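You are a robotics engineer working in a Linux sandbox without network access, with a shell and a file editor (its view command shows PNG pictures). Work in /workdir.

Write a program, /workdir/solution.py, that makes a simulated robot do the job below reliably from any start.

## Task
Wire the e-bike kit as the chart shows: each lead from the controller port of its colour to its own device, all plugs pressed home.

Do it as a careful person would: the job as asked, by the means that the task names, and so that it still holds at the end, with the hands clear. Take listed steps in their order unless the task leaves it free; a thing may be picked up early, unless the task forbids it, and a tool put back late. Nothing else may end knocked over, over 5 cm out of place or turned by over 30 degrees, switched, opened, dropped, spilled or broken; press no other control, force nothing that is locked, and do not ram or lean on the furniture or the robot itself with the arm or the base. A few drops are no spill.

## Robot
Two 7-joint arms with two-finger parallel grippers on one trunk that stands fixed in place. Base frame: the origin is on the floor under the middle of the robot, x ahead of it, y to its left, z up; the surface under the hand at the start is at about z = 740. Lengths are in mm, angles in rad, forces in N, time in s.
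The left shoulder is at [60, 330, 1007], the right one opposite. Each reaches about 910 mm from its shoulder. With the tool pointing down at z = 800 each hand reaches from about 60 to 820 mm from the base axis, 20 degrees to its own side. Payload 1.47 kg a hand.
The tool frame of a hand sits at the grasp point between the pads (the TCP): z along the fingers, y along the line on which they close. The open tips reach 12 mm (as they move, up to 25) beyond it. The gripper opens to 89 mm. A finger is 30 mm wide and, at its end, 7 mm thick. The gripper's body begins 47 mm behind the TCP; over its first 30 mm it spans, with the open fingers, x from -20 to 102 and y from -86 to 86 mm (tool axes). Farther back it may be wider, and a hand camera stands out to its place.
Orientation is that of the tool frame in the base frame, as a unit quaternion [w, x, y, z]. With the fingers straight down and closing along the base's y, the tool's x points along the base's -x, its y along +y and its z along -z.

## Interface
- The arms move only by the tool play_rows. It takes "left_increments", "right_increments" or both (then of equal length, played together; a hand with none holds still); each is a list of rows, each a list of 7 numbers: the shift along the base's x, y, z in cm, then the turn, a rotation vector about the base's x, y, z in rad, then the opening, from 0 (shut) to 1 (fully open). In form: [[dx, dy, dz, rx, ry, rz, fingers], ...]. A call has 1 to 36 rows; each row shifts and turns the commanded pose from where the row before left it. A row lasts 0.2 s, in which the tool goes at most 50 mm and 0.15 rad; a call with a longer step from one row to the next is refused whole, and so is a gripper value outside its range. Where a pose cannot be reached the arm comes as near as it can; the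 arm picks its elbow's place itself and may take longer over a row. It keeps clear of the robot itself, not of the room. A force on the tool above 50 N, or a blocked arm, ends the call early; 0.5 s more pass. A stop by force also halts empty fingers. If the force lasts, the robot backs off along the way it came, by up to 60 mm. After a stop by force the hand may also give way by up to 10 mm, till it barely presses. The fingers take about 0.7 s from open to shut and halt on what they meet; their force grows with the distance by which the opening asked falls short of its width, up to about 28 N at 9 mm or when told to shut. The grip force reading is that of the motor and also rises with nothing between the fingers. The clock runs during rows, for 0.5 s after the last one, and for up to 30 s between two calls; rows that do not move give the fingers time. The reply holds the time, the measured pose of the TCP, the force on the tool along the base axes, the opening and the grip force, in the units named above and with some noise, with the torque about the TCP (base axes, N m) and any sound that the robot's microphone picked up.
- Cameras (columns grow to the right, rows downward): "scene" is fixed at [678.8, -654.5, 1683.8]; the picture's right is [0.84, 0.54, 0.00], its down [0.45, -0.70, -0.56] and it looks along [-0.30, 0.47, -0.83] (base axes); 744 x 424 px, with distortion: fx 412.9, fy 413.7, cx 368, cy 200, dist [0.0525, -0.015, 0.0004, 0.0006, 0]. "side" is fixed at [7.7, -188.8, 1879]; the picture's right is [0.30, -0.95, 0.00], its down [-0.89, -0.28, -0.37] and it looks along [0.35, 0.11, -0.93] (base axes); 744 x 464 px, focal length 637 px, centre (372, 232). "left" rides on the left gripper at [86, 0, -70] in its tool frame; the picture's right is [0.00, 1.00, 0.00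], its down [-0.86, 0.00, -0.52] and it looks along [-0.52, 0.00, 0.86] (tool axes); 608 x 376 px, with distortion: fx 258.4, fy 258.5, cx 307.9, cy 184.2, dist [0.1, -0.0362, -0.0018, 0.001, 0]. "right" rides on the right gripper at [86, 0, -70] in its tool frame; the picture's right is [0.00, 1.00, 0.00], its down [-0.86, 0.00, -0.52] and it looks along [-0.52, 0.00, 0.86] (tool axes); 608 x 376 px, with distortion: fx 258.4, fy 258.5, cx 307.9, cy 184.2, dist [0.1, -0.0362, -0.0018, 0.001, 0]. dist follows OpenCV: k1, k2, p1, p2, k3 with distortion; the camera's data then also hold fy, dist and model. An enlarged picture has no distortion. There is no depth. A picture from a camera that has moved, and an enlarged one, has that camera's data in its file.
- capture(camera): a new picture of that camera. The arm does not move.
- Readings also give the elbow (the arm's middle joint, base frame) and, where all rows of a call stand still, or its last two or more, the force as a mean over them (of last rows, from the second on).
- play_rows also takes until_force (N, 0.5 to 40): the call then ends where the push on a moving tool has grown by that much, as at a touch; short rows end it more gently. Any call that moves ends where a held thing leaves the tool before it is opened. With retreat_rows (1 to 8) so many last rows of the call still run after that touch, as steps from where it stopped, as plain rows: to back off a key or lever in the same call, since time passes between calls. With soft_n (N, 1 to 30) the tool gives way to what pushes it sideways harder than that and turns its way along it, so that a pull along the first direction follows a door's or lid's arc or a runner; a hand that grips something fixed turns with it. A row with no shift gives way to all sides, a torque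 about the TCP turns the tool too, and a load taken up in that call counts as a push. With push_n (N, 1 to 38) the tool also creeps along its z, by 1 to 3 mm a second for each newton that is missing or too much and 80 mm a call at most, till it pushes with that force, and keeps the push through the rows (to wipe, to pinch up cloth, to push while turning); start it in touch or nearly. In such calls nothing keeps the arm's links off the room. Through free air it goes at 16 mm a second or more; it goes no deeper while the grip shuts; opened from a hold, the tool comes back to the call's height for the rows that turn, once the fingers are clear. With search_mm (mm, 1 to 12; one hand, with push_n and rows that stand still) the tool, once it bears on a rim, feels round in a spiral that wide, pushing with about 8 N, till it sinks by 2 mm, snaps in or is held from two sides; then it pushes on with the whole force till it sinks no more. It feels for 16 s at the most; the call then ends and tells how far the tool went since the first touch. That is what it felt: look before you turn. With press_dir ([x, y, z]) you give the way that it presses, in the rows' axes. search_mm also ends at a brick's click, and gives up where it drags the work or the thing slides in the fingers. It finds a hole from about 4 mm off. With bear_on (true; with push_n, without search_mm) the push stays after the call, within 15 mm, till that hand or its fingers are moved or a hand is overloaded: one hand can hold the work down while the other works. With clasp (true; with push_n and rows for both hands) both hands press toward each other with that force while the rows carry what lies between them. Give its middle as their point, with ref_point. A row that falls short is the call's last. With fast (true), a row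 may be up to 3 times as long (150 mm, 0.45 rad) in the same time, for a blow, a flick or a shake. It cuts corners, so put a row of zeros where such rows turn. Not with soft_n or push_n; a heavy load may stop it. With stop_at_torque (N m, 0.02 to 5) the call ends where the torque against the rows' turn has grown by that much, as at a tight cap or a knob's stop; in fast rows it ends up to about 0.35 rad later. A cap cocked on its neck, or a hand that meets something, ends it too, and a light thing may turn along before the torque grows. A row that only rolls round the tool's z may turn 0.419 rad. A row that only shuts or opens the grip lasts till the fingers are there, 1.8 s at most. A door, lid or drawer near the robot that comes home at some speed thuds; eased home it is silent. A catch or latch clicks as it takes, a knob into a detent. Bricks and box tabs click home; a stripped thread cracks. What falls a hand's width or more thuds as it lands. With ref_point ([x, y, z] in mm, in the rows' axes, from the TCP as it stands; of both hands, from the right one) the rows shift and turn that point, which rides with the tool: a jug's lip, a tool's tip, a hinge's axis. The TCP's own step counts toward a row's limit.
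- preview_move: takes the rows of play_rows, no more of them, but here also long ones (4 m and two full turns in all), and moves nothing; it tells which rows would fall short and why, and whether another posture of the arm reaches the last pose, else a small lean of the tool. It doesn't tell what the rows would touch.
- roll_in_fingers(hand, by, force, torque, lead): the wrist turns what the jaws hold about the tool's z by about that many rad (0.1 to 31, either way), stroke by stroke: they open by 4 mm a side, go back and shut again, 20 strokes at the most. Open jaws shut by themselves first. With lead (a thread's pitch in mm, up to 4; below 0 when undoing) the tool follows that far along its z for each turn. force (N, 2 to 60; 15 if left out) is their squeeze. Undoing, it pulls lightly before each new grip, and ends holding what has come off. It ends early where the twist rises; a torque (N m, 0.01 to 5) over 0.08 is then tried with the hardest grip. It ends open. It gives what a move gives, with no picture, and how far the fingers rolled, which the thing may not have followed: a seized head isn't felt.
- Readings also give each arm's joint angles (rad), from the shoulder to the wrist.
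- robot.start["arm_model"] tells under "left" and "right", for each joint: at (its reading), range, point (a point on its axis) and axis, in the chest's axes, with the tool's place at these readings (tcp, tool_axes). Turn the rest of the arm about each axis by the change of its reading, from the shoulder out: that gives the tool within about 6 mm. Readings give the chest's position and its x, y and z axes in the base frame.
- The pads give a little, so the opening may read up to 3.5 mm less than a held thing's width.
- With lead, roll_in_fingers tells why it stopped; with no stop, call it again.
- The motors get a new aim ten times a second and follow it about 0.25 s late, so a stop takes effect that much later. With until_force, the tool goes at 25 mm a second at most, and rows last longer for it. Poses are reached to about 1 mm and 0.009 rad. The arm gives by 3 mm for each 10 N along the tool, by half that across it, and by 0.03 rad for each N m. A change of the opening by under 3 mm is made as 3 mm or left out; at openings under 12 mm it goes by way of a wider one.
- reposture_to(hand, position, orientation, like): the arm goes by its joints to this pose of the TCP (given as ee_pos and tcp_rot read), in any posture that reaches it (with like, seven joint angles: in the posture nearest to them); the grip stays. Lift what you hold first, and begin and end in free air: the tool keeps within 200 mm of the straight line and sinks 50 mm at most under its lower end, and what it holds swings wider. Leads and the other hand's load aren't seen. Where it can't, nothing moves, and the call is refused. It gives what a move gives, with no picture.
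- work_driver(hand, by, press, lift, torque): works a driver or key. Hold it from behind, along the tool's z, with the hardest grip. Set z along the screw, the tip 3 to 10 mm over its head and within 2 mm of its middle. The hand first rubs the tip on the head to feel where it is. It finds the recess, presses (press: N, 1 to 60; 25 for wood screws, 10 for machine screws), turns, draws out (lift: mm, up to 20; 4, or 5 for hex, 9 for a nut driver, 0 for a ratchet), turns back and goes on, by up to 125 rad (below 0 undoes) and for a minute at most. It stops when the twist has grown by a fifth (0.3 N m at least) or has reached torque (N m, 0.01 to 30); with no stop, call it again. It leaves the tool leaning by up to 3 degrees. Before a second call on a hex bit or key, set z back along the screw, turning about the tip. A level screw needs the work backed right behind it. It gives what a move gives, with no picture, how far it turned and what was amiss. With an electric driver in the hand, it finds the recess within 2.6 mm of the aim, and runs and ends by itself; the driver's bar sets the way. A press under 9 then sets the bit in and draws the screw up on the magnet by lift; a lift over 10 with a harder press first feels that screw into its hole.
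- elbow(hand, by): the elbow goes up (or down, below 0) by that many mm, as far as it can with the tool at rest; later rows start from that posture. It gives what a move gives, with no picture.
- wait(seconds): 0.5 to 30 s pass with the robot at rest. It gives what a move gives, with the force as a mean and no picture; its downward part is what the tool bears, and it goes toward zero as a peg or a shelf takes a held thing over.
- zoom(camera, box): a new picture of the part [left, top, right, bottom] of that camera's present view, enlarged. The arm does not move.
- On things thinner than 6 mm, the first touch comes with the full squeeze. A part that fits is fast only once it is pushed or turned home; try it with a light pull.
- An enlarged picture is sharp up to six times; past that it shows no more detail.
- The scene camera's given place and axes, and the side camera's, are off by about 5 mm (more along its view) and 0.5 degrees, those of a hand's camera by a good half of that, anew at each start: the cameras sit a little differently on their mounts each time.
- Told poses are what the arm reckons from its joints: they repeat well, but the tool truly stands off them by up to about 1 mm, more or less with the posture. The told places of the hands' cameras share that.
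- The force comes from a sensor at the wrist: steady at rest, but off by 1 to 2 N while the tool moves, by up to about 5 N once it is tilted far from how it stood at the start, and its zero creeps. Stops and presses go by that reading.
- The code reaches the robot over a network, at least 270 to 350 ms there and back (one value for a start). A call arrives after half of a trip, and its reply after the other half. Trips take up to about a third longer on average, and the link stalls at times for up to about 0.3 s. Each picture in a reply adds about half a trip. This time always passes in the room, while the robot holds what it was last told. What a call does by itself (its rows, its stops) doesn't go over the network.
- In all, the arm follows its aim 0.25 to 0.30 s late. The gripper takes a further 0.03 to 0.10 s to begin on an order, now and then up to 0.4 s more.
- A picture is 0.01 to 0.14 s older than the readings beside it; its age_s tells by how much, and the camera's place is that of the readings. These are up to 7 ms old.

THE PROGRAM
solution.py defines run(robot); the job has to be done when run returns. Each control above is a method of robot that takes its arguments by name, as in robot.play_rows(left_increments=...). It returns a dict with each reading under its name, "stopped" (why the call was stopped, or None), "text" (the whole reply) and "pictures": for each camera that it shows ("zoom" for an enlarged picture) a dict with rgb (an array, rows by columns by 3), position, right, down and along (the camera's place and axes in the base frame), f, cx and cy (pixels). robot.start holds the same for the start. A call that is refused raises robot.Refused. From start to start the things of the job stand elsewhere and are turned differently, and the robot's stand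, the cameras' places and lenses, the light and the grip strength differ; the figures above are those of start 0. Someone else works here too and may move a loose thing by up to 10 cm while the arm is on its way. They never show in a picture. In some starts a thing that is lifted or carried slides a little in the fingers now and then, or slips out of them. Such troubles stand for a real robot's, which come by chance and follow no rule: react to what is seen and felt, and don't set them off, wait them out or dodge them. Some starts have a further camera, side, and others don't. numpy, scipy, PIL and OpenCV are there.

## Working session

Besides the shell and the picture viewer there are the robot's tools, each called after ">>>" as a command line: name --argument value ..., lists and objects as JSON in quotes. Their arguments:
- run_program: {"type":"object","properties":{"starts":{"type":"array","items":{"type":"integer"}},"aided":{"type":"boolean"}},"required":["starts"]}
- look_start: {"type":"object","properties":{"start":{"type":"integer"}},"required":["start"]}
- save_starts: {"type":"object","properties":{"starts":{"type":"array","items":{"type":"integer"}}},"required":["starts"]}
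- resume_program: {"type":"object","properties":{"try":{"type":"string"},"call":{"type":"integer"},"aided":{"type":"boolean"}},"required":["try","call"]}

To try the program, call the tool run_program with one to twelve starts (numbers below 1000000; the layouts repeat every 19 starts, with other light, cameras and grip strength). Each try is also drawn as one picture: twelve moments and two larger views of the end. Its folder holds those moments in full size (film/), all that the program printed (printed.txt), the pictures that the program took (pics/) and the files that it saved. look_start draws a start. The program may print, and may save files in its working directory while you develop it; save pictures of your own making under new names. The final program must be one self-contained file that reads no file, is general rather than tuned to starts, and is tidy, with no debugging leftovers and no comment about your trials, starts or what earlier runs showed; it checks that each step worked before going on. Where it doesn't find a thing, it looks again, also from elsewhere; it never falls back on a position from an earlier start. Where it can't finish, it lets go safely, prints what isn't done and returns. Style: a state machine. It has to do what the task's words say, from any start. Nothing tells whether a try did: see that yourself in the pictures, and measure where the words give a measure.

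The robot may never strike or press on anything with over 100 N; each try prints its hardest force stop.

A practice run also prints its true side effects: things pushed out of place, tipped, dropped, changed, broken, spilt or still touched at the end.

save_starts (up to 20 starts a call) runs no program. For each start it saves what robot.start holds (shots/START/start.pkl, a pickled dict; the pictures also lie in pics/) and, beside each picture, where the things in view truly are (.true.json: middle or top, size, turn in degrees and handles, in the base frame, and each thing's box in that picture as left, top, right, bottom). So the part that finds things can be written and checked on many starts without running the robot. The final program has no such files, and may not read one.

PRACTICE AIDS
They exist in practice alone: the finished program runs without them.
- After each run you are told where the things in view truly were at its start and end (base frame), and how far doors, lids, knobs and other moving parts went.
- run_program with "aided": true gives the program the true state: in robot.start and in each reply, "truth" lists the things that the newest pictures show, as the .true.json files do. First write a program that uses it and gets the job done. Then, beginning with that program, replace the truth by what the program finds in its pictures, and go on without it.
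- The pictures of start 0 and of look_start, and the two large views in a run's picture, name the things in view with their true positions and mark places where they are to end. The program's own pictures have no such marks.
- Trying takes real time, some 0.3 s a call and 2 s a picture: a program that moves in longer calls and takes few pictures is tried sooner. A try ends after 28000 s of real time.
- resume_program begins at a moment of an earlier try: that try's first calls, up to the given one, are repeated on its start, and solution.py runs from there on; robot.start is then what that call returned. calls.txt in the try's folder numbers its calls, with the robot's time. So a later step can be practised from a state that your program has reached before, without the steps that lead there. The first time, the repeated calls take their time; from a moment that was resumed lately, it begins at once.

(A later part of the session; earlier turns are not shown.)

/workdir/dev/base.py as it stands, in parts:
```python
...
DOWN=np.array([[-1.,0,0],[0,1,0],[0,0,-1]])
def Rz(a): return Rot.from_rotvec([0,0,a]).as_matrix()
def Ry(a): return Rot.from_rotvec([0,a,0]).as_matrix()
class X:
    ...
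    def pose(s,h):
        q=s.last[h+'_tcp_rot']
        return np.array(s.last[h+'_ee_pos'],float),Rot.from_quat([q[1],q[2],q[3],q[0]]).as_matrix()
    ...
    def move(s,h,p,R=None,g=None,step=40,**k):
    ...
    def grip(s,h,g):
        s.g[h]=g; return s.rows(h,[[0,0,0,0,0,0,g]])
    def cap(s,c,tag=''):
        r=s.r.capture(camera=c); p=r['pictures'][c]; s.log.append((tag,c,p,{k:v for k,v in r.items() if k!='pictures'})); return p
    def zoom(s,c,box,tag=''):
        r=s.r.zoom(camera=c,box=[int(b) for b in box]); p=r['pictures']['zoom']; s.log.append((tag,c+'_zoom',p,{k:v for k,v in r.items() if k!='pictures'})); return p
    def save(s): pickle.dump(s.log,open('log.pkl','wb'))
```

>>> run_program --starts '[0]'

```text
start 0: the program ran to its end; ended at 40 s after 36 calls; force stops 0; side effects: none; picture: runs/003_start0/film.png
truly, at the start (base frame, mm): red lead middle [232.0, 217.0, 743.0]; red plug middle [225.0, 36.0, 747.0], turned 180.0 degrees; red plug middle [224.0, 399.0, 747.0], turned 0.0 degrees; green lead middle [392.0, -275.0, 743.0]; green plug middle [385.0, -93.0, 747.0], turned 0.0 degrees; green plug middle [385.0, -457.0, 747.0], turned 180.0 degrees; white lead middle [427.0, 135.0, 743.0]; white plug middle [425.0, -47.0, 747.0], turned -179.0 degrees; white plug middle [415.0, 316.0, 747.0], turned 2.0 degrees; purple lead middle [246.0, -230.0, 743.0]; purple plug middle [225.0, -49.0, 747.0], turned 5.0 degrees; purple plug middle [253.0, -411.0, 747.0], turned -176.0 degrees; orange lead middle [449.0, -374.0, 743.0]; orange plug middle [439.0, -192.0, 747.0], turned 1.0 degrees; orange plug middle [445.0, -556.0, 747.0], turned -179.0 degrees; yellow lead middle [343.0, 283.0, 743.0]
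truly, at the end (base frame, mm): red lead middle [232.0, 217.0, 743.0]; red plug middle [225.0, 36.0, 747.0], turned 180.0 degrees; red plug middle [224.0, 399.0, 747.0], turned 0.0 degrees; green lead middle [392.0, -275.0, 743.0]; green plug middle [385.0, -93.0, 747.0], turned 0.0 degrees; green plug middle [385.0, -457.0, 747.0], turned 180.0 degrees; white lead middle [427.0, 135.0, 743.0]; white plug middle [425.0, -47.0, 747.0], turned -179.0 degrees; white plug middle [415.0, 316.0, 747.0], turned 2.0 degrees; purple lead middle [246.0, -230.0, 743.0]; purple plug middle [225.0, -49.0, 747.0], turned 5.0 degrees; purple plug middle [253.0, -411.0, 747.0], turned -176.0 degrees; orange lead middle [449.0, -374.0, 743.0]; orange plug middle [439.0, -192.0, 747.0], turned 1.0 degrees; orange plug middle [445.0, -556.0, 747.0], turned -179.0 degrees; yellow lead middle [343.0, 283.0, 743.0]
p_width', 'left_grasp_force', 'left_joint angles', 'left_elbow', 'right_ee_pos', 'right_tcp_rot', 'right_contact_force', 'right_moment', 'right_grip_width', 'right_grasp_force', 'right_joint angles', 'right_elbow', "left joints allow a turn about the tool's z of", 'chest position', 'chest axes', 'pictures'])
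right t 5.5 [420.0, -59.6, 899.7] [0.0, 0.0, 1.0, -0.001] F [0.1, 0.6, -0.1] M [-0.04, 0.04, 0.0] w 88.8 0.1 stop None []
{'stopped': None, 'text': 'taken', 'taken': ''}
{'position': array([334. , -59.5, 969.6]), 'right': array([-4.0e-04,  1.0e+00,  1.1e-03]), 'down': array([ 8.552e-01, -1.000e-04,  5.183e-01]), 'along': array([ 0.5183,  0.0011, -0.8552]), 'f': 531.1, 'cx': 319.5, 'cy': 170.9, 'age_s': 0.035, 'rgb': (378, 608, 3)}
{'stopped': None, 'text': '2.06 times; it has an f, cx and cy of its own', '2.06 times; it has an f, cx and cy of its own': ''}
right t 8.0 [400.4, -40.6, 819.9] [0.001, 0.0, 1.0, 0.0] F [0.1, -0.2, 0.2] M [0.02, 0.02, 0.0] w 88.8 0.0 stop None []
right t 10.8 [398.7, -229.6, 820.4] [0.002, -0.001, 1.0, 0.002] F [-0.2, -0.2, 0.0] M [0.03, -0.02, 0.0] w 88.8 0.1 stop None []
right t 13.3 [400.6, -330.9, 819.9] [-0.002, 0.0, 1.0, -0.001] F [-0.2, -0.2, -0.1] M [0.03, 0.0, 0.01] w 88.8 0.0 stop None []
right t 16.4 [400.9, -98.8, 819.5] [0.0, 0.003, 1.0, -0.001] F [0.4, -0.4, 0.1] M [0.05, 0.06, 0.03] w 0.0 22.6 stop None []
right t 17.4 [400.2, -98.9, 819.3] [0.001, 0.001, 1.0, 0.0] F [0.2, 0.0, 0.1] M [0.01, 0.05, 0.02] w 0.0 22.3 stop None []
right t 19.2 [400.3, -98.9, 819.3] [0.001, 0.001, 1.0, 0.0] F [0.2, -0.1, 0.2] M [0.01, 0.04, 0.02] w 13.9 0.1 stop None []
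right t 21.5 [399.7, -200.1, 950.1] [-0.002, 0.0, 1.0, 0.003] F [0.0, -0.2, 0.0] M [0.03, 0.02, 0.0] w 88.8 0.0 stop None []
left t 23.6 [399.1, 330.3, 819.6] [-0.003, 0.0, 1.0, 0.001] F [0.0, 0.0, -0.4] M [-0.01, 0.0, -0.01] w 88.8 0.1 stop None []
left t 26.9 [399.8, 230.9, 820.3] [0.002, -0.001, 1.0, -0.002] F [-0.1, 0.3, -0.1] M [-0.04, -0.02, -0.01] w 88.8 0.1 stop None []
left t 29.3 [400.2, 130.1, 819.7] [0.001, 0.0, 1.0, 0.001] F [0.1, -0.1, -0.3] M [0.02, 0.01, 0.0] w 88.8 0.1 stop None []
left t 31.8 [399.6, 30.1, 819.9] [0.001, 0.0, 1.0, 0.002] F [0.2, 0.6, 0.1] M [-0.09, 0.02, 0.0] w 88.8 0.1 stop None []
left t 35.4 [300.6, 199.1, 850.9] [-0.002, 0.001, 1.0, -0.001] F [0.1, 0.0, 0.2] M [0.0, 0.01, 0.0] w 88.8 0.0 stop None []
left t 38.7 [225.3, 399.1, 800.0] [-0.002, 0.708, -0.706, 0.002] F [0.2, -0.2, -0.1] M [0.04, 0.03, 0.0] w 88.8 0.1 stop None []
```

```bash
cd /workdir; ls -R runs/003_start0 | head -80; head -c 2500 runs/003_start0/printed.txt; cat runs/003_start0/calls.txt | head -8
```

```text
runs/003_start0:
calls.txt
film
film.png
log.pkl
pics
printed.txt
solution.py

runs/003_start0/film:
00_0s.png
01_5s.png
02_5s.png
03_11s.png
04_16s.png
05_22s.png
06_22s.png
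07_27s.png
08_32s.png
09_39s.png
10_39s.png
11_40s.png

runs/003_start0/pics:
000_left.json
000_left.png
000_right.json
000_right.png
000_scene.json
000_scene.png
000_side.json
000_side.png
004_right.json
004_right.png
005_zoom.json
005_zoom.png
007_right.json
007_right.png
008_zoom.json
008_zoom.png
011_right.json
011_right.png
012_zoom.json
012_zoom.png
014_right.json
014_right.png
015_zoom.json
015_zoom.png
019_right.json
019_right.png
021_right.json
021_right.png
025_left.json
025_left.png
026_zoom.json
026_zoom.png
029_left.json
029_left.png
030_zoom.json
030_zoom.png
032_left.json
032_left.png
033_zoom.json
033_zoom.png
035_left.json
035_left.png
037_zoom.json
037_zoom.png
041_left.json
041_left.png
042_zoom.json
042_zoom.png
043_zoom.json
043_zoom.png
left t 2.9 [330.6, 349.0, 999.7] [0.0, 0.0, 1.0, 0.0] F [0.0, 0.2, 0.0] M [-0.03, -0.01, -0.01] w 88.8 0.1 stop None []
clock: 2.9
left_ee_pos: [330.6, 349.0, 999.7]
left_tcp_rot: [0.0, 0.0, 1.0, 0.0]
left_contact_force: [0.0, 0.2, 0.0]
left_moment: [-0.03, -0.01, -0.01]
left_grip_width: 88.8
left_grasp_force: 0.1
left_joint angles: [0.599, -0.848, -0.496, 2.543, -0.372, 1.396, -2.819]
left_elbow: [-82.1, 456.9, 1235.2]
right_ee_pos: [381.2, -262.9, 1117.4]
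right_tcp_rot: [0.001, 0.0, 1.0, 0.0]
right_contact_force: [-0.2, 0.1, -0.2]
right_moment: [-0.01, -0.01, 0.01]
right_grip_width: 88.8
right_grasp_force: 0.0
right_joint angles: [1.302, -0.737, -0.684, 2.044, -0.443, 1.695, -2.443]
right_elbow: [48.0, -499.2, 1251.0]
left joints allow a turn about the tool's z of: [1.396, -6.283]
chest position: [-0.0, 0.0, 1006.9]
chest axes: [[1.0, 0.0, 0.0], [0.0, 1.0, 0.0], [0.0, 0.0, 1.0]]
dict_keys(['stopped', 'text', 'clock', 'left_ee_pos', 'left_tcp_rot', 'left_contact_force', 'left_moment', 'left_grip_width', 'left_grasp_force', 'left_joint angles', 'left_elbow', 'right_ee_pos', 'right_tcp_rot', 'right_contact_force', 'right_moment', 'right_grip_width', 'right_grasp_force', 'right_joint angles', 'right_elbow', "left joints allow a turn about the tool's z of", 'chest position', 'chest axes', 'pictures'])
right t 5.5 [420.0, -59.6, 899.7] [0.0, 0.0, 1.0, -0.001] F [0.1, 0.6, -0.1] M [-0.04, 0.04, 0.0] w 88.8 0.1 stop None []
{'stopped': None, 'text': 'taken', 'taken': ''}
{'position': array([334. , -59.5, 969.6]), 'right': array([-4.0e-04,  1.0e+00,  1.1e-03]), 'down': array([ 8.552e-01, -1.000e-04,  5.183e-01]), 'along': array([ 0.5183,  0.0011, -0.8552]), 'f': 531.1, 'cx': 319.5, 'cy': 170.9, 'age_s': 0.035, 'rgb': (378, 608, 3)}
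{'stopped': None, 'text': '2.06 times; it has an f, cx and cy of its own', '2.06 times; it has an f, cx and cy of its own': ''}
right t 8.0 [400.4, -40.6, 819.9] [0.001, 0.0, 1.0, 0.0] F [0.1, -0.2, 0.2] M [0.02, 0.02, 0.0] w 88.8 0.0 stop None []
right t 10.8 [398.7, -229.6, 820.4] [0.002, -0.001, 1.0, 0.002] F [-0.2, -0.2, 0.0] M [0.03, -0.02, 0.0] w 88.8 0.1 stop None []
right t 13.3 [400.6, -330.9, 819.9] [-0.002, 0.0, 1.0, -0.001] F [-0.2, -0.2, -0.1] M [0.03, 0.0, 0.01] w 88.8 0.0 stop None []
right t 16.4 [400.9, -98.8, 819.5] [0.0, 0.003, 1.0, -0.001] F [0.4, -0.4, 0.1] M [0.05, 0.06, 0.03] w 0.0 22.6 stop None []
right t 17.4 [400.2, -98.9, 819.3] [0.001, 0.001, 1.0, 0.0] F [0.2, 0.0, 0.1] M [0.01, 0.05, 0.02] w 0.0 22.3 stop 1 2.9 s play_rows
2 5.5 s play_rows
3 5.8 s capture
4 6.3 s zoom
5 8.0 s play_rows
6 8.3 s capture
7 8.8 s zoom
8 10.8 s play_rows
```

View /workdir/runs/003_start0/film.png

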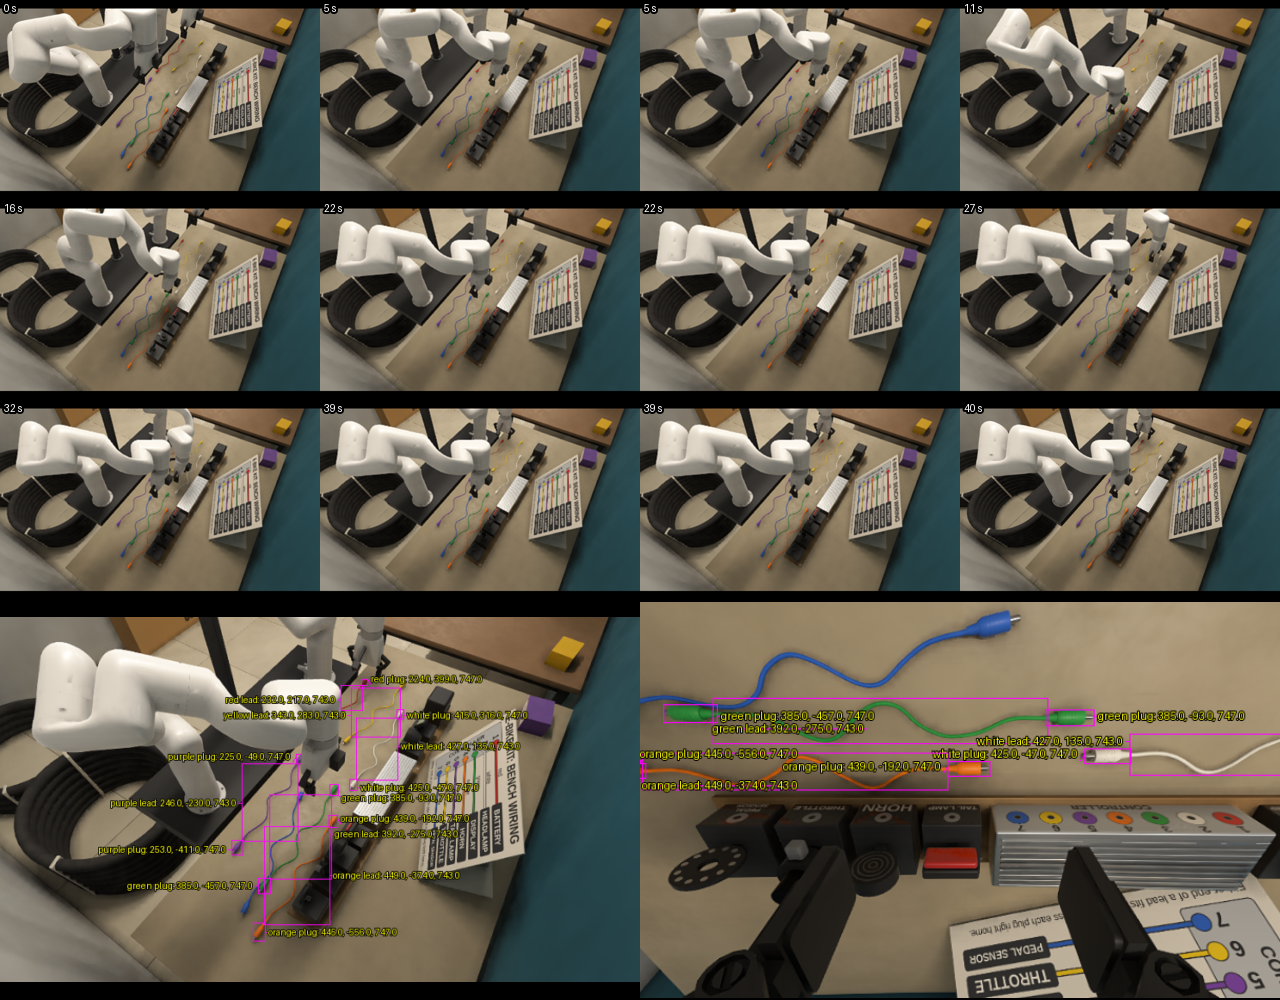

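```bash
cd /workdir; cat > dev/mont.py <<'EOF'
import sys,cv2,numpy as np,glob
def mont(files,out,cols=2,scale=1.0,label=True):
    ims=[]
    for f in files:
        im=cv2.imread(f) if isinstance(f,str) else f.copy()
        if scale!=1: im=cv2.resize(im,None,fx=scale,fy=scale,interpolation=cv2.INTER_AREA if scale<1 else cv2.INTER_CUBIC)
        if label and isinstance(f,str): cv2.putText(im,f.split('/')[-1][:-4],(3,14),0,.5,(0,255,255),1)
        ims.append(im)
    H=max(i.shape[0] for i in ims);W=max(i.shape[1] for i in ims)
    rows=(len(ims)+cols-1)//cols
    o=np.zeros((rows*H,cols*W,3),np.uint8)
    for k,i in enumerate(ims): o[k//cols*H:k//cols*H+i.shape[0],k%cols*W:k%cols*W+i.shape[1]]=i
    cv2.imwrite(out,o)
if __name__=='__main__':
    mont(sys.argv[4:],sys.argv[1],int(sys.argv[2]),float(sys.argv[3]))
EOF
cd runs/003_start0/pics; python3 ../../../dev/mont.py /tmp/m0.png 2 1 004_right.png 007_right.png 008_zoom.png 014_right.png 015_zoom.png 021_right.png; python3 ../../../dev/mont.py /tmp/m1.png 2 1 025_left.png 032_left.png 019_right.png 041_left.png 042_zoom.png 043_zoom.png
```

```text
(no output)
```

View /tmp/m0.png

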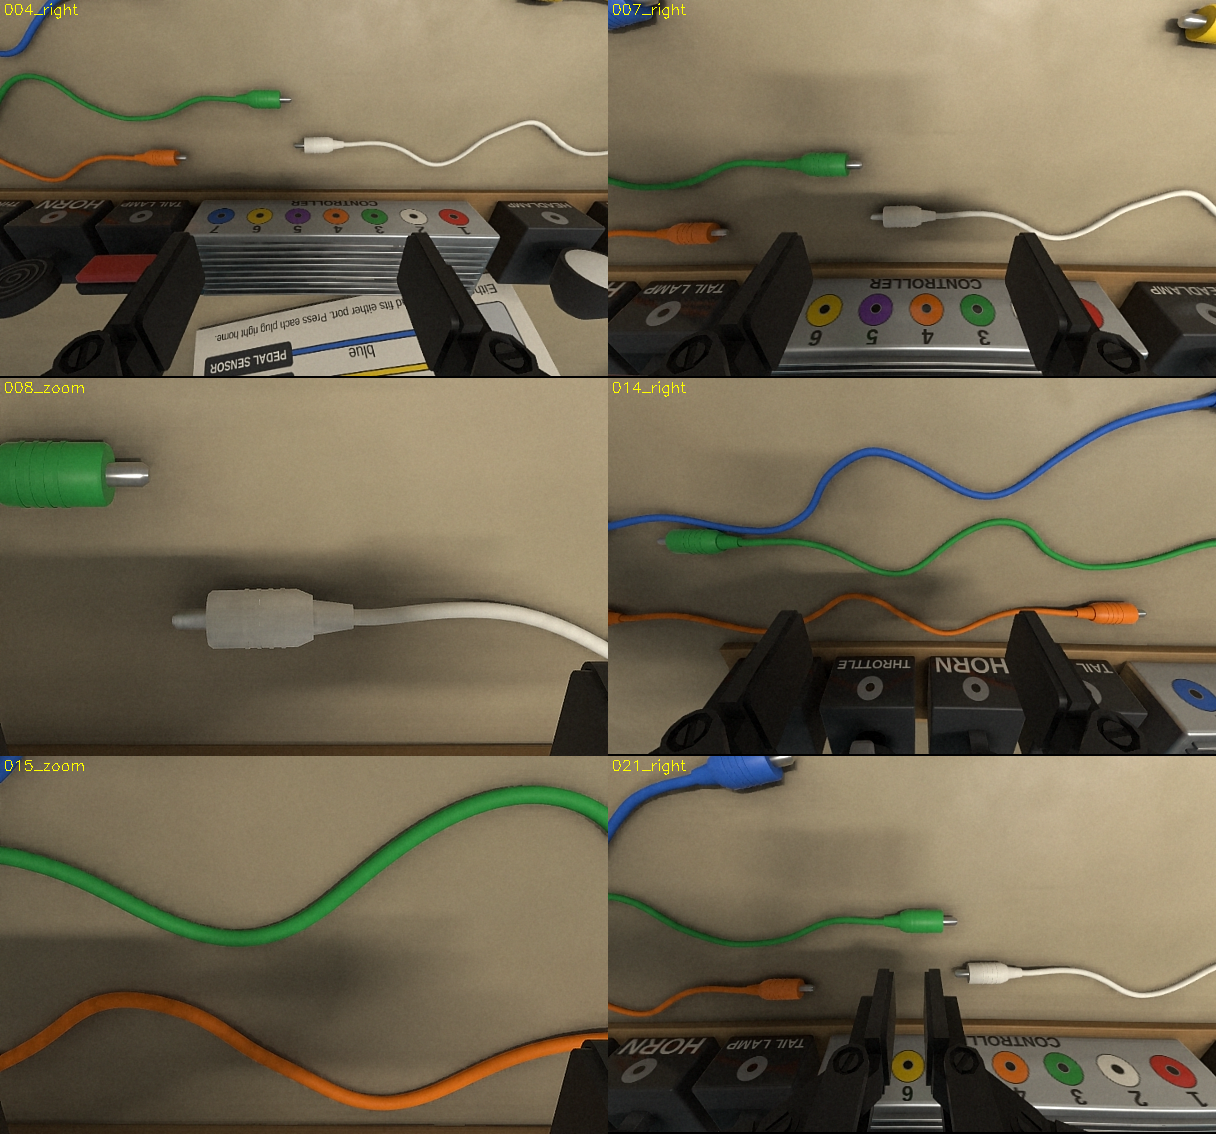

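View /tmp/m1.png

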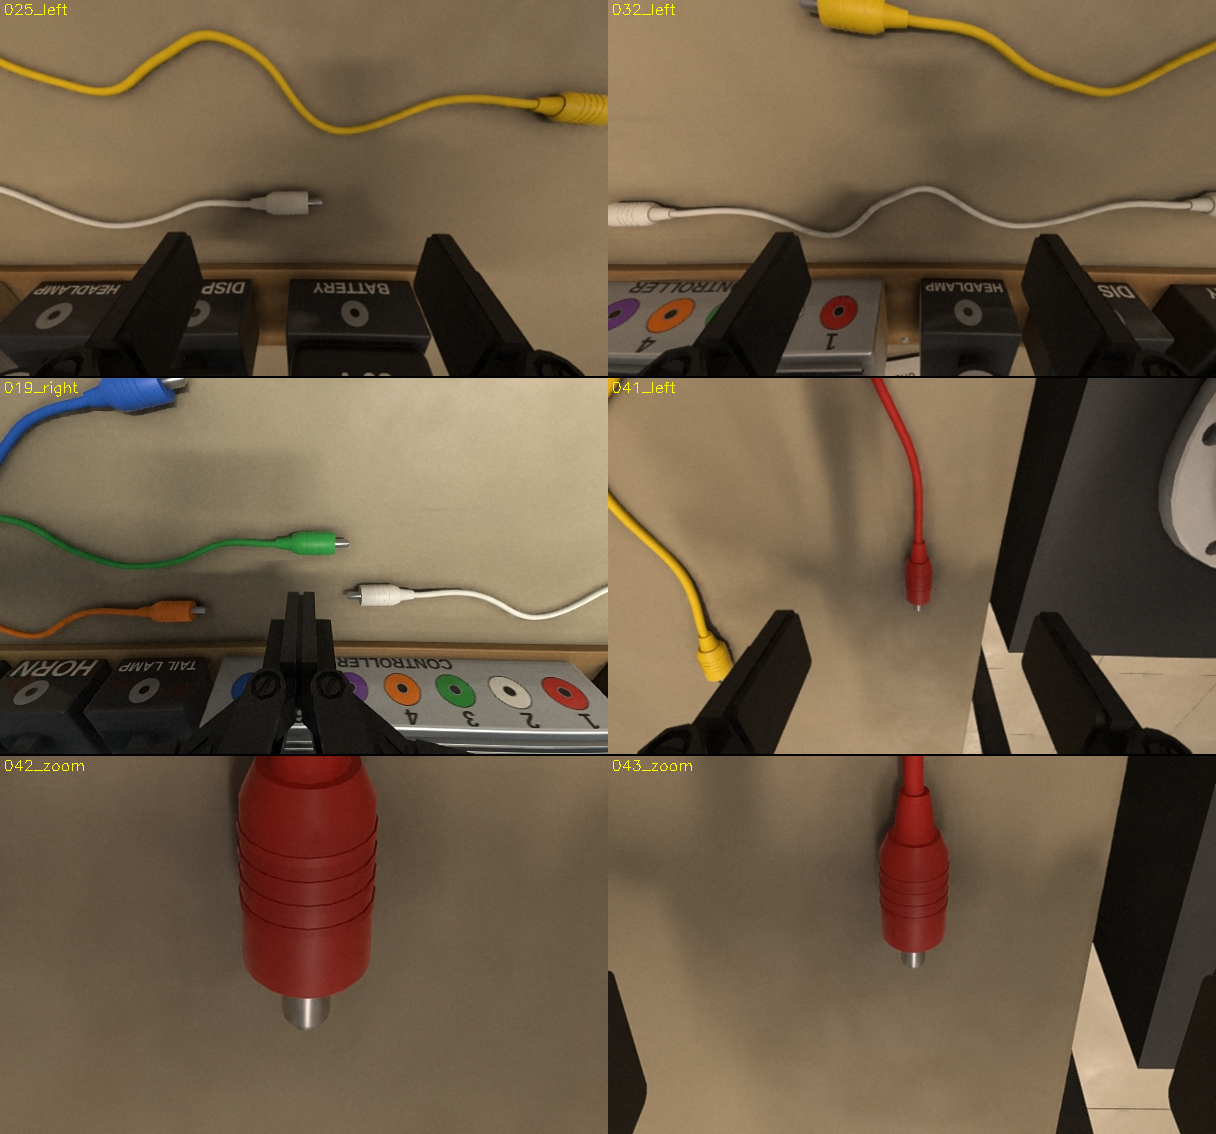

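```bash
cd /workdir; cat > dev/cam.py <<'EOF'
import numpy as np, cv2, json
class Cam:
    def __init__(s,p):
        s.rgb=p.get('rgb'); s.pos=np.array(p['position'],float)
        R=np.array([p['right'],p['down'],p['along']],float)
        u,_,vt=np.linalg.svd(R); s.R=u@vt
        s.f=float(p['f']); s.fy=float(p.get('fy',s.f)); s.cx=float(p['cx']); s.cy=float(p['cy'])
        s.dist=np.array(p.get('dist',[0]*5),float)
        s.K=np.array([[s.f,0,s.cx],[0,s.fy,s.cy],[0,0,1]])
    def proj(s,P):
        c=(np.asarray(P,float)-s.pos)@s.R.T
        x=c[...,0]/c[...,2]; y=c[...,1]/c[...,2]
        k1,k2,p1,p2,k3=s.dist; r2=x*x+y*y; g=1+r2*(k1+r2*(k2+r2*k3))
        return np.stack([s.cx+s.f*(x*g+2*p1*x*y+p2*(r2+2*x*x)), s.cy+s.fy*(y*g+p1*(r2+2*y*y)+2*p2*x*y)],-1)
    def ray(s,uv):
        uv=np.asarray(uv,float); n=cv2.undistortPointsIter(uv.reshape(-1,1,2),s.K,s.dist,None,None,(3,30,1e-9)).reshape(-1,2)
        d=np.c_[n,np.ones(len(n))]@s.R; d/=np.linalg.norm(d,axis=1)[:,None]
        return d.reshape(uv.shape[:-1]+(3,))
    def hit(s,uv,n,c):
        d=s.ray(uv); n=np.array(n,float)
        return s.pos+d*((c-s.pos@n)/(d@n))[...,None]
def load(f):
    f=f[:-4] if f.endswith('.png') else f
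    p=json.load(open(f+'.json')); p['rgb']=cv2.imread(f+'.png')[...,::-1].copy(); return Cam(p)
def tri(obs):
    A=np.zeros((3,3));b=np.zeros(3)
    for c,uv in obs:
        d=c.ray(uv);M=np.eye(3)-np.outer(d,d);A+=M;b+=M@c.pos
    return np.linalg.solve(A,b)
EOF
cat > /tmp/a.py <<'EOF'
import sys; sys.path.insert(0,'/workdir/dev')
from cam import *
np.set_printoptions(precision=1,suppress=True)
D='runs/003_start0/pics/'
def dark(c,uv,r=5):
    g=c.rgb.max(2).astype(float); u,v=uv
    for _ in range(3):
        u0,v0=int(round(u)),int(round(v)); w=g[v0-r:v0+r+1,u0-r:u0+r+1]; w=np.clip((np.percentile(w,80)+w.min())/2-w,0,None)
        yy,xx=np.mgrid[-r:r+1,-r:r+1]; u=u0+(w*xx).sum()/w.sum(); v=v0+(w*yy).sum()/w.sum()
    return np.array([u,v])
a=load(D+'004_right');b=load(D+'007_right');c=load(D+'019_right')
for n,ua,ub,uc in [('6',(259,215),(216,310),None),('5',(297,215),(267,309),None),('4',(336,215),(318,309),(402,311)),('3',(374,215),(369,309),(455,312)),('2',(413,216),None,(510,313)),('1',(453,216),None,(565,314))]:
    o=[(k,dark(k,u,3 if k is a else 5)) for k,u in ((a,ua),(b,ub),(c,uc)) if u]
    P=tri(o);print(n,P,[k.proj(P)-u for k,u in o])
z=load(D+'008_zoom')
for u in [(172,243),(207,243),(207,213),(207,270),(240,211),(240,271),(296,212),(296,270),(313,219),(313,263),(314,224),(314,258),(353,227),(353,251),(380,231),(380,247),(190,233),(190,252)]:
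    print(u,z.hit(u,[0,0,1],747))
for f,us in [('014_right',[(262,310),(368,310),(486,317)]),('019_right',[(30,314),(143,312)]),('025_left',[(53,315),(197,311),(354,313)]),('032_left',[(230,312),(359,311)])]:
    k=load(D+f)
    for u in us: print(f,k.hit(dark(k,u,3),[1,0,0],503))
EOF
python3 /tmp/a.py
```

```text
6 [ 486.1 -104.9  774.9] [array([0.1, 0.1]), array([-0.2, -0.1])]
5 [485.9 -68.8 775.2] [array([0., 0.]), array([-0., -0.])]
4 [486.2 -32.9 774.9] [array([0.2, 0. ]), array([-0.3,  0.1]), array([-0. , -0.2])]
3 [486.4   3.1 774.9] [array([0.1, 0. ]), array([-0.2,  0.2]), array([-0. , -0.3])]
2 [486.3  38.8 775.1] [array([ 0., -0.]), array([-0.,  0.])]
1 [486.4  74.8 775.1] [array([ 0., -0.]), array([-0.,  0.])]
(172, 243) [427.3 -71.6 747. ]
(207, 243) [427.3 -62.9 747. ]
(207, 213) [418.  -62.3 747. ]
(207, 270) [436.1 -63.4 747. ]
(240, 211) [417.4 -54.2 747. ]
(240, 271) [436.4 -55.  747. ]
(296, 212) [417.7 -40.6 747. ]
(296, 270) [436.1 -40.6 747. ]
(313, 219) [419.8 -36.4 747. ]
(313, 263) [433.7 -36.2 747. ]
(314, 224) [421.3 -36.1 747. ]
(314, 258) [432.1 -36.  747. ]
(353, 227) [422.3 -26.5 747. ]
(353, 251) [429.8 -26.2 747. ]
(380, 231) [423.5 -19.8 747. ]
(380, 247) [428.6 -19.5 747. ]
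(190, 233) [424.1 -66.9 747. ]
(190, 252) [430.1 -67.3 747. ]
014_right [ 503.  -366.4  762.8]
014_right [ 503.  -283.5  763.7]
014_right [ 503.  -201.5  768.7]
019_right [ 503.  -307.   763.5]
019_right [ 503.  -225.   764.7]
025_left [503.  139.4 765. ]
025_left [503.  240.4 763.1]
025_left [503.  365.  766.8]
032_left [503.   70.1 765.5]
032_left [503.  168.9 767.6]
```

```bash
cd /workdir; sed -i 's/\[1,0,0\],503/[1,0,0],486.2/' /tmp/a.py; python3 /tmp/a.py | tail -10; python3 - <<'EOF'
import sys; sys.path.insert(0,'/workdir/dev')
from cam import *
import pickle
np.set_printoptions(precision=1,suppress=True,linewidth=200)
for s in range(19):
    d=json.load(open(f'/workdir/shots/{s}/pics/000_side.true.json'))
    print(s,' '.join(f"{t['name'][0]}({t['centre'][0]:.0f},{t['centre'][1]:.0f},{t['centre'][2]:.0f};{t['yaw']:.0f})" for t in d['things'] if 'plug' in t['name']))
EOF
```

```text
014_right [ 486.2 -363.2  774.1]
014_right [ 486.2 -287.6  774.9]
014_right [ 486.2 -213.   779.5]
019_right [ 486.2 -288.5  774.7]
019_right [ 486.2 -213.8  775.7]
025_left [486.2 156.2 776.1]
025_left [486.2 248.3 774.4]
025_left [486.2 361.9 777.8]
032_left [486.2  75.3 776.5]
032_left [486.2 165.4 778.5]
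0 r(225,36,747;180) r(224,399,747;0) g(385,-93,747;0) g(385,-457,747;180) w(425,-47,747;-179) w(415,316,747;2) p(225,-49,747;5) p(253,-411,747;-176) o(439,-192,747;1) o(445,-556,747;-179)
1 r(275,100,747;174) r(308,462,747;-5) g(428,-4,747;2) g(441,-367,747;-178) w(451,132,748;-126) w(426,493,747;4) p(293,37,747;-1) p(287,-324,747;179) o(468,11,747;3) o(483,-352,747;-178)
2 r(414,150,747;-170) r(350,508,747;10) g(493,-26,747;1) g(495,-389,747;180) w(502,105,747;-173) w(453,466,747;8) p(264,-41,747;6) p(299,-402,747;-175) o(404,-120,747;13) o(481,-475,747;-168)
3 r(333,4,747;-177) r(314,367,747;3) g(530,-87,747;-4) g(501,-449,747;175) w(548,-21,747;-173) w(500,339,747;8) p(370,-190,747;6) p(406,-551,747;-175) o(465,-35,747;0) o(462,-399,747;179)
4 r(371,66,747;168) r(444,422,747;-11) g(554,-121,747;-11) g(480,-477,747;168) w(550,41,748;-21) w(538,405,747;175) p(363,-217,747;4) p(389,-580,747;-176) o(512,-200,747;-8) o(458,-559,747;171)
5 r(361,-255,747;170) r(424,102,747;-10) g(614,-474,747;-1) g(603,-837,747;178) w(509,-352,747;-107) w(607,-2,747;-15) p(413,-551,747;13) p(493,-905,747;-168) o(559,-375,747;9) o(614,-735,747;-172)
6 r(357,-31,747;-175) r(321,331,747;6) g(442,-119,747;12) g(517,-475,747;-169) w(493,24,747;-175) w(459,386,747;-4) p(293,-107,747;-2) p(276,-470,747;177) o(406,-121,747;-1) o(409,-486,747;-174)
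7 r(346,200,747;165) r(465,545,747;-16) g(484,-40,747;-1) g(474,-403,747;178) w(435,83,747;180) w(435,447,747;-14) p(318,-167,751;147) p(408,-514,747;-164) o(434,14,747;-8) o(383,-346,747;172)
8 r(348,82,747;165) r(434,434,747;-13) g(480,-183,747;-4) g(454,-546,747;176) w(519,57,747;174) w(554,419,747;-6) p(316,-216,748;-24) p(328,-574,747;180) o(275,-167,747;28) o(398,-503,747;-159)
9 r(289,205,747;169) r(355,563,747;-10) g(387,-27,747;3) g(402,-390,747;-178) w(395,36,747;176) w(419,399,747;-3) p(242,78,747;3) p(258,-285,747;-178) o(349,-28,747;0) o(345,-391,747;179)
10 r(287,52,747;177) r(303,415,747;-2) g(462,-34,747;4) g(483,-397,747;-177) w(327,68,747;161) w(446,412,747;-19) p(299,-116,747;5) p(328,-478,747;-176) o(385,-5,747;0) o(380,-368,747;179)
11 r(441,75,747;169) r(509,432,747;-10) g(586,-93,747;0) g(583,-457,747;179) w(593,-17,747;-170) w(528,340,747;11) p(364,-140,747;-1) p(354,-503,747;178) o(506,-212,747;4) o(529,-575,747;-177)
12 r(394,80,747;176) r(460,439,747;-11) g(557,-120,747;-173) g(547,-479,747;-8) w(570,27,747;-174) w(533,389,747;6) p(512,-54,747;-16) p(412,-403,747;164) o(510,-226,747;13) o(575,-582,747;-164)
13 r(396,51,747;-171) r(337,410,747;10) g(491,-167,747;28) g(514,-531,747;32) w(493,-12,747;-176) w(468,350,747;4) p(335,-42,747;7) p(378,-403,747;-174) o(459,-97,747;8) o(508,-457,747;-173)
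14 r(300,13,747;-174) r(262,375,747;6) g(509,-97,747;-17) g(449,-455,747;174) w(404,21,747;167) w(481,377,747;-12) p(293,-138,747;3) p(311,-501,747;-178) o(476,-33,747;5) o(504,-395,747;-177)
15 r(382,-38,747;176) r(402,325,747;-3) g(540,-223,747;16) g(643,-572,747;-164) w(547,-107,747;-166) w(454,244,747;15) p(404,-149,747;1) p(410,-512,747;-179) o(585,-193,747;-2) o(568,-556,747;177)
16 r(330,49,747;177) r(344,412,747;-2) g(551,41,747;-8) g(500,-319,747;172) w(544,165,747;171) w(592,525,747;-9) p(415,20,747;-15) p(322,-331,747;165) o(540,-68,747;-13) o(462,-423,747;167)
17 r(304,284,747;179) r(352,639,747;-17) g(431,16,747;-4) g(405,-347,747;175) w(468,99,747;-174) w(425,460,747;7) p(254,-15,747;0) p(251,-378,747;179) o(414,83,747;-7) o(366,-277,747;172)
18 r(374,134,747;-173) r(330,495,747;7) g(531,-30,747;0) g(521,-394,747;178) w(480,39,747;-2) w(491,402,747;177) p(345,-47,747;3) p(359,-410,747;-178) o(525,-96,747;-9) o(465,-454,747;170)
```

```bash
cd /workdir; cat > dev/e2.py <<'EOF'
def zoom_at(x,c,P,half,tag):
    k=Cam(x.r.start['pictures'][c]); u,v=k.proj(np.array(P,float)); H,W=k.rgb.shape[:2]
    h=half*k.f/np.linalg.norm(k.pos-P)
    print('box',u,v,h)
    x.zoom(c,[max(0,u-h*1.3),max(0,v-h),min(W,u+h*1.3),min(H,v+h)],tag)
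    x.log[-1][3]['pose']=x.pose('left')
def run(robot):
    x=X(robot)
    x.move('left',[420,100,950],DOWN,g=14/89)
    x.grip('left',14/89)
    x.cap('side','full')
    P=np.array([420,100,950.])
    zoom_at(x,'side',P+[0,0,50],100,'prof'); zoom_at(x,'side',P+[0,0,0],35,'proftip')
    x.move('left',P,Rz(np.pi/2)@DOWN)
    for g in (14,28,89):
        x.grip('left',g/89)
        zoom_at(x,'side',P+[0,0,50],100,'face%d'%g); zoom_at(x,'side',P+[0,0,0],35,'facetip%d'%g)
    for y in (0,-150):
        x.move('left',[470,y,840],Ry(-0.4)@DOWN)
        x.cap('left','front')
    x.move('left',[400,200,950],DOWN)
    for y in (-380,-560,-700):
        x.move('right',[470,y,840],Ry(-0.4)@DOWN)
        print(x.last['right_joint angles'],x.last['right_elbow'])
        x.cap('right','front')
    for p in ([630,-790,830],[630,-640,830],[630,-500,830]):
        for R in (DOWN,Ry(-0.2)@DOWN):
            p0,R0=x.pose('right')
            r=robot.preview_move(right_increments=[[*((np.array(p)-p0)/10),*Rot.from_matrix(R@R0.T).as_rotvec(),1]])
            print(p,r)
    x.save()
EOF
cat dev/base.py dev/cam.py dev/e2.py > solution.py
```

```text
(no output)
```

>>> run_program --starts '[5]'

```text
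start 5: the program ran to its end; ended at 33 s after 32 calls; force stops 0; side effects: none; picture: runs/004_start5/film.png
truly, at the start (base frame, mm): red lead middle [400.0, -78.0, 743.0]; red plug middle [361.0, -255.0, 747.0], turned 170.0 degrees; red plug middle [424.0, 102.0, 747.0], turned -10.0 degrees; green lead middle [599.0, -655.0, 744.0]; green plug middle [614.0, -474.0, 747.0], turned -1.0 degrees; green plug middle [603.0, -837.0, 747.0], turned 178.0 degrees; white lead middle [565.0, -179.0, 743.0]; white plug middle [509.0, -352.0, 747.0], turned -107.0 degrees; white plug middle [607.0, -2.0, 747.0], turned -15.0 degrees; purple lead middle [460.0, -726.0, 743.0]; purple plug middle [413.0, -551.0, 747.0], turned 13.0 degrees; purple plug middle [493.0, -905.0, 747.0], turned -168.0 degrees; orange lead middle [594.0, -554.0, 743.0]; orange plug middle [559.0, -375.0, 747.0], turned 9.0 degrees; orange plug middle [614.0, -735.0, 747.0], turned -172.0 degrees; yellow lead middle [501.0, -254.0, 743.0]
truly, at the end (base frame, mm): red lead middle [400.0, -78.0, 743.0]; red plug middle [361.0, -255.0, 747.0], turned 170.0 degrees; red plug middle [424.0, 102.0, 747.0], turned -10.0 degrees; green lead middle [599.0, -655.0, 744.0]; green plug middle [614.0, -474.0, 747.0], turned -1.0 degrees; green plug middle [603.0, -837.0, 747.0], turned 178.0 degrees; white lead middle [565.0, -179.0, 743.0]; white plug middle [509.0, -352.0, 747.0], turned -107.0 degrees; white plug middle [607.0, -2.0, 747.0], turned -15.0 degrees; purple lead middle [460.0, -726.0, 743.0]; purple plug middle [413.0, -551.0, 747.0], turned 13.0 degrees; purple plug middle [493.0, -905.0, 747.0], turned -168.0 degrees; orange lead middle [594.0, -554.0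, 743.0]; orange plug middle [559.0, -375.0, 747.0], turned 9.0 degrees; orange plug middle [614.0, -735.0, 747.0], turned -172.0 degrees; yellow lead middle [501.0, -254.0, 743.0]
 -0.2, 0.1] M [0.02, 0.0, 0.0] w 28.3 0.0 stop None []
box 393.2522572634748 198.97854196664696 101.98088408963508
box 392.50415943388856 246.03825691171807 34.49645868163028
left t 13.8 [419.4, 101.1, 950.4] [0.001, -0.707, 0.707, -0.002] F [0.0, -0.2, 0.3] M [0.03, -0.01, 0.0] w 88.3 0.0 stop None []
box 393.2522572634748 198.97854196664696 101.98088408963508
box 392.50415943388856 246.03825691171807 34.49645868163028
left t 18.0 [468.9, -0.3, 840.3] [0.2, 0.002, 0.98, 0.001] F [-0.2, 0.0, 0.3] M [0.02, -0.03, 0.0] w 88.3 0.0 stop None []
left t 20.1 [470.4, -149.4, 839.1] [0.199, 0.0, 0.98, 0.002] F [-0.2, 0.2, 0.3] M [-0.03, -0.03, -0.02] w 88.3 0.1 stop None []
left t 23.6 [400.2, 199.8, 950.5] [-0.002, -0.005, 1.0, -0.003] F [-0.1, 0.3, 0.2] M [-0.03, 0.0, 0.01] w 88.3 0.0 stop None []
right t 25.8 [470.0, -379.6, 840.4] [0.198, -0.001, 0.98, 0.001] F [-0.4, -0.7, 1.0] M [0.11, 0.02, 0.05] w 88.7 0.0 stop None []
[-0.815, -0.147, 0.799, 2.721, 0.721, 0.162, 2.447] [82.9, -299.0, 1302.0]
right t 28.3 [469.0, -561.1, 838.6] [0.199, -0.001, 0.98, -0.001] F [-0.3, -1.3, 0.9] M [0.18, 0.01, 0.08] w 88.7 0.0 stop None []
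[-0.991, 0.075, 0.475, 2.494, 0.621, 0.278, 2.04] [117.0, -373.9, 1295.8]
right t 30.5 [470.9, -699.6, 840.4] [0.199, -0.001, 0.98, -0.001] F [0.0, -1.0, 1.0] M [0.13, 0.05, 0.05] w 88.7 0.0 stop None []
[-1.141, 0.321, 0.365, 2.152, 0.415, 0.438, 1.976] [134.9, -448.8, 1269.9]
[630, -790, 830] {'stopped': None, 'text': 'right hand would fall short: row 1 (row 1: the arm is stretched; short by 9.0 mm and 0.017 rad; no clear posture reaches the last pose from here; it does with the tool turned by [-0.192, -0.192, 0.0] rad about the base axes)', 'right hand would fall short': 'row 1 (row 1: the arm is stretched; short by 9.0 mm and 0.017 rad; no clear posture reaches the last pose from here; it does with the tool turned by [-0.192, -0.192, 0.0] rad about the base axes)', 'pictures': {}}
[630, -790, 830] {'stopped': None, 'text': 'every row is in reach', 'every row is in reach': '', 'pictures': {}}
[630, -640, 830] {'stopped': None, 'text': 'every row is in reach', 'every row is in reach': '', 'pictures': {}}
[630, -640, 830] {'stopped': None, 'text': 'every row is in reach', 'every row is in reach': '', 'pictures': {}}
[630, -500, 830] {'stopped': None, 'text': 'every row is in reach', 'every row is in reach': '', 'pictures': {}}
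[630, -500, 830] {'stopped': None, 'text': 'every row is in reach', 'every row is in reach': '', 'pictures': {}}
```

```bash
cd /workdir; cat >> dev/cam.py <<'EOF'
def ortho(c,origin,eu,ev,w,h,s):
    g=np.array(origin,float)+(np.arange(w)[None,:,None]/s)*np.array(eu,float)+(np.arange(h)[:,None,None]/s)*np.array(ev,float)
    uv=c.proj(g).astype(np.float32)
    return cv2.remap(c.rgb,uv[...,0],uv[...,1],cv2.INTER_CUBIC)
EOF
cat > /tmp/a.py <<'EOF'
import sys,pickle; sys.path.insert(0,'/workdir/dev')
from cam import *; from mont import mont
L=pickle.load(open('runs/004_start5/log.pkl','rb'))
ims=[]
for tag,c,p,r in L:
    if 'pose' in r and tag in('prof','face14','face28','face89'):
        P=r['pose'][0]; s=2.4
        im=ortho(Cam(p),P+[130,0,160],[-1,0,0],[0,0,-1],int(260*s),int(200*s),s)[...,::-1].copy()
        im=(255*(im/255.)**.6).astype(np.uint8)
        for d in range(-120,130,20):
            cv2.line(im,(int((130-d)*s),0),(int((130-d)*s),999),(0,255,255) if d==0 else (0,150,150),1);cv2.putText(im,str(d),(int((130-d)*s),470),0,.35,(0,0,255))
        for d in range(-40,160,20):
            cv2.line(im,(0,int((160-d)*s)),(999,int((160-d)*s)),(0,255,255) if d==0 else (0,150,150),1);cv2.putText(im,str(d),(0,int((160-d)*s)),0,.35,(0,0,255))
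        ims.append(im)
mont(ims,'/tmp/m0.png')
ims=[]
for tag,c,p,r in L:
    if 'pose' in r and 'tip' in tag:
        P=r['pose'][0]; s=6
        im=ortho(Cam(p),P+[50,0,35],[-1,0,0],[0,0,-1],int(100*s),int(70*s),s)[...,::-1].copy()
        im=(255*(im/255.)**.6).astype(np.uint8)
        for d in range(-50,50,10):
            cv2.line(im,(int((50-d)*s),0),(int((50-d)*s),999),(0,255,255) if d==0 else (0,150,150),1);cv2.putText(im,str(d),(int((50-d)*s),410),0,.35,(0,0,255))
        for d in range(-30,40,10):
            cv2.line(im,(0,int((35-d)*s)),(999,int((35-d)*s)),(0,255,255) if d==0 else (0,150,150),1);cv2.putText(im,str(d),(0,int((35-d)*s)),0,.35,(0,0,255))
        ims.append(im)
mont(ims,'/tmp/m1.png')
mont([p['rgb'][::-1,::-1,::-1] for tag,c,p,r in L if tag=='front'],'/tmp/m2.png')
EOF
python3 /tmp/a.py; grep -A1 "^right t" runs/004_start5/printed.txt | head -3
```

```text
right t 25.8 [470.0, -379.6, 840.4] [0.198, -0.001, 0.98, 0.001] F [-0.4, -0.7, 1.0] M [0.11, 0.02, 0.05] w 88.7 0.0 stop None []
[-0.815, -0.147, 0.799, 2.721, 0.721, 0.162, 2.447] [82.9, -299.0, 1302.0]
right t 28.3 [469.0, -561.1, 838.6] [0.199, -0.001, 0.98, -0.001] F [-0.3, -1.3, 0.9] M [0.18, 0.01, 0.08] w 88.7 0.0 stop None []
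```

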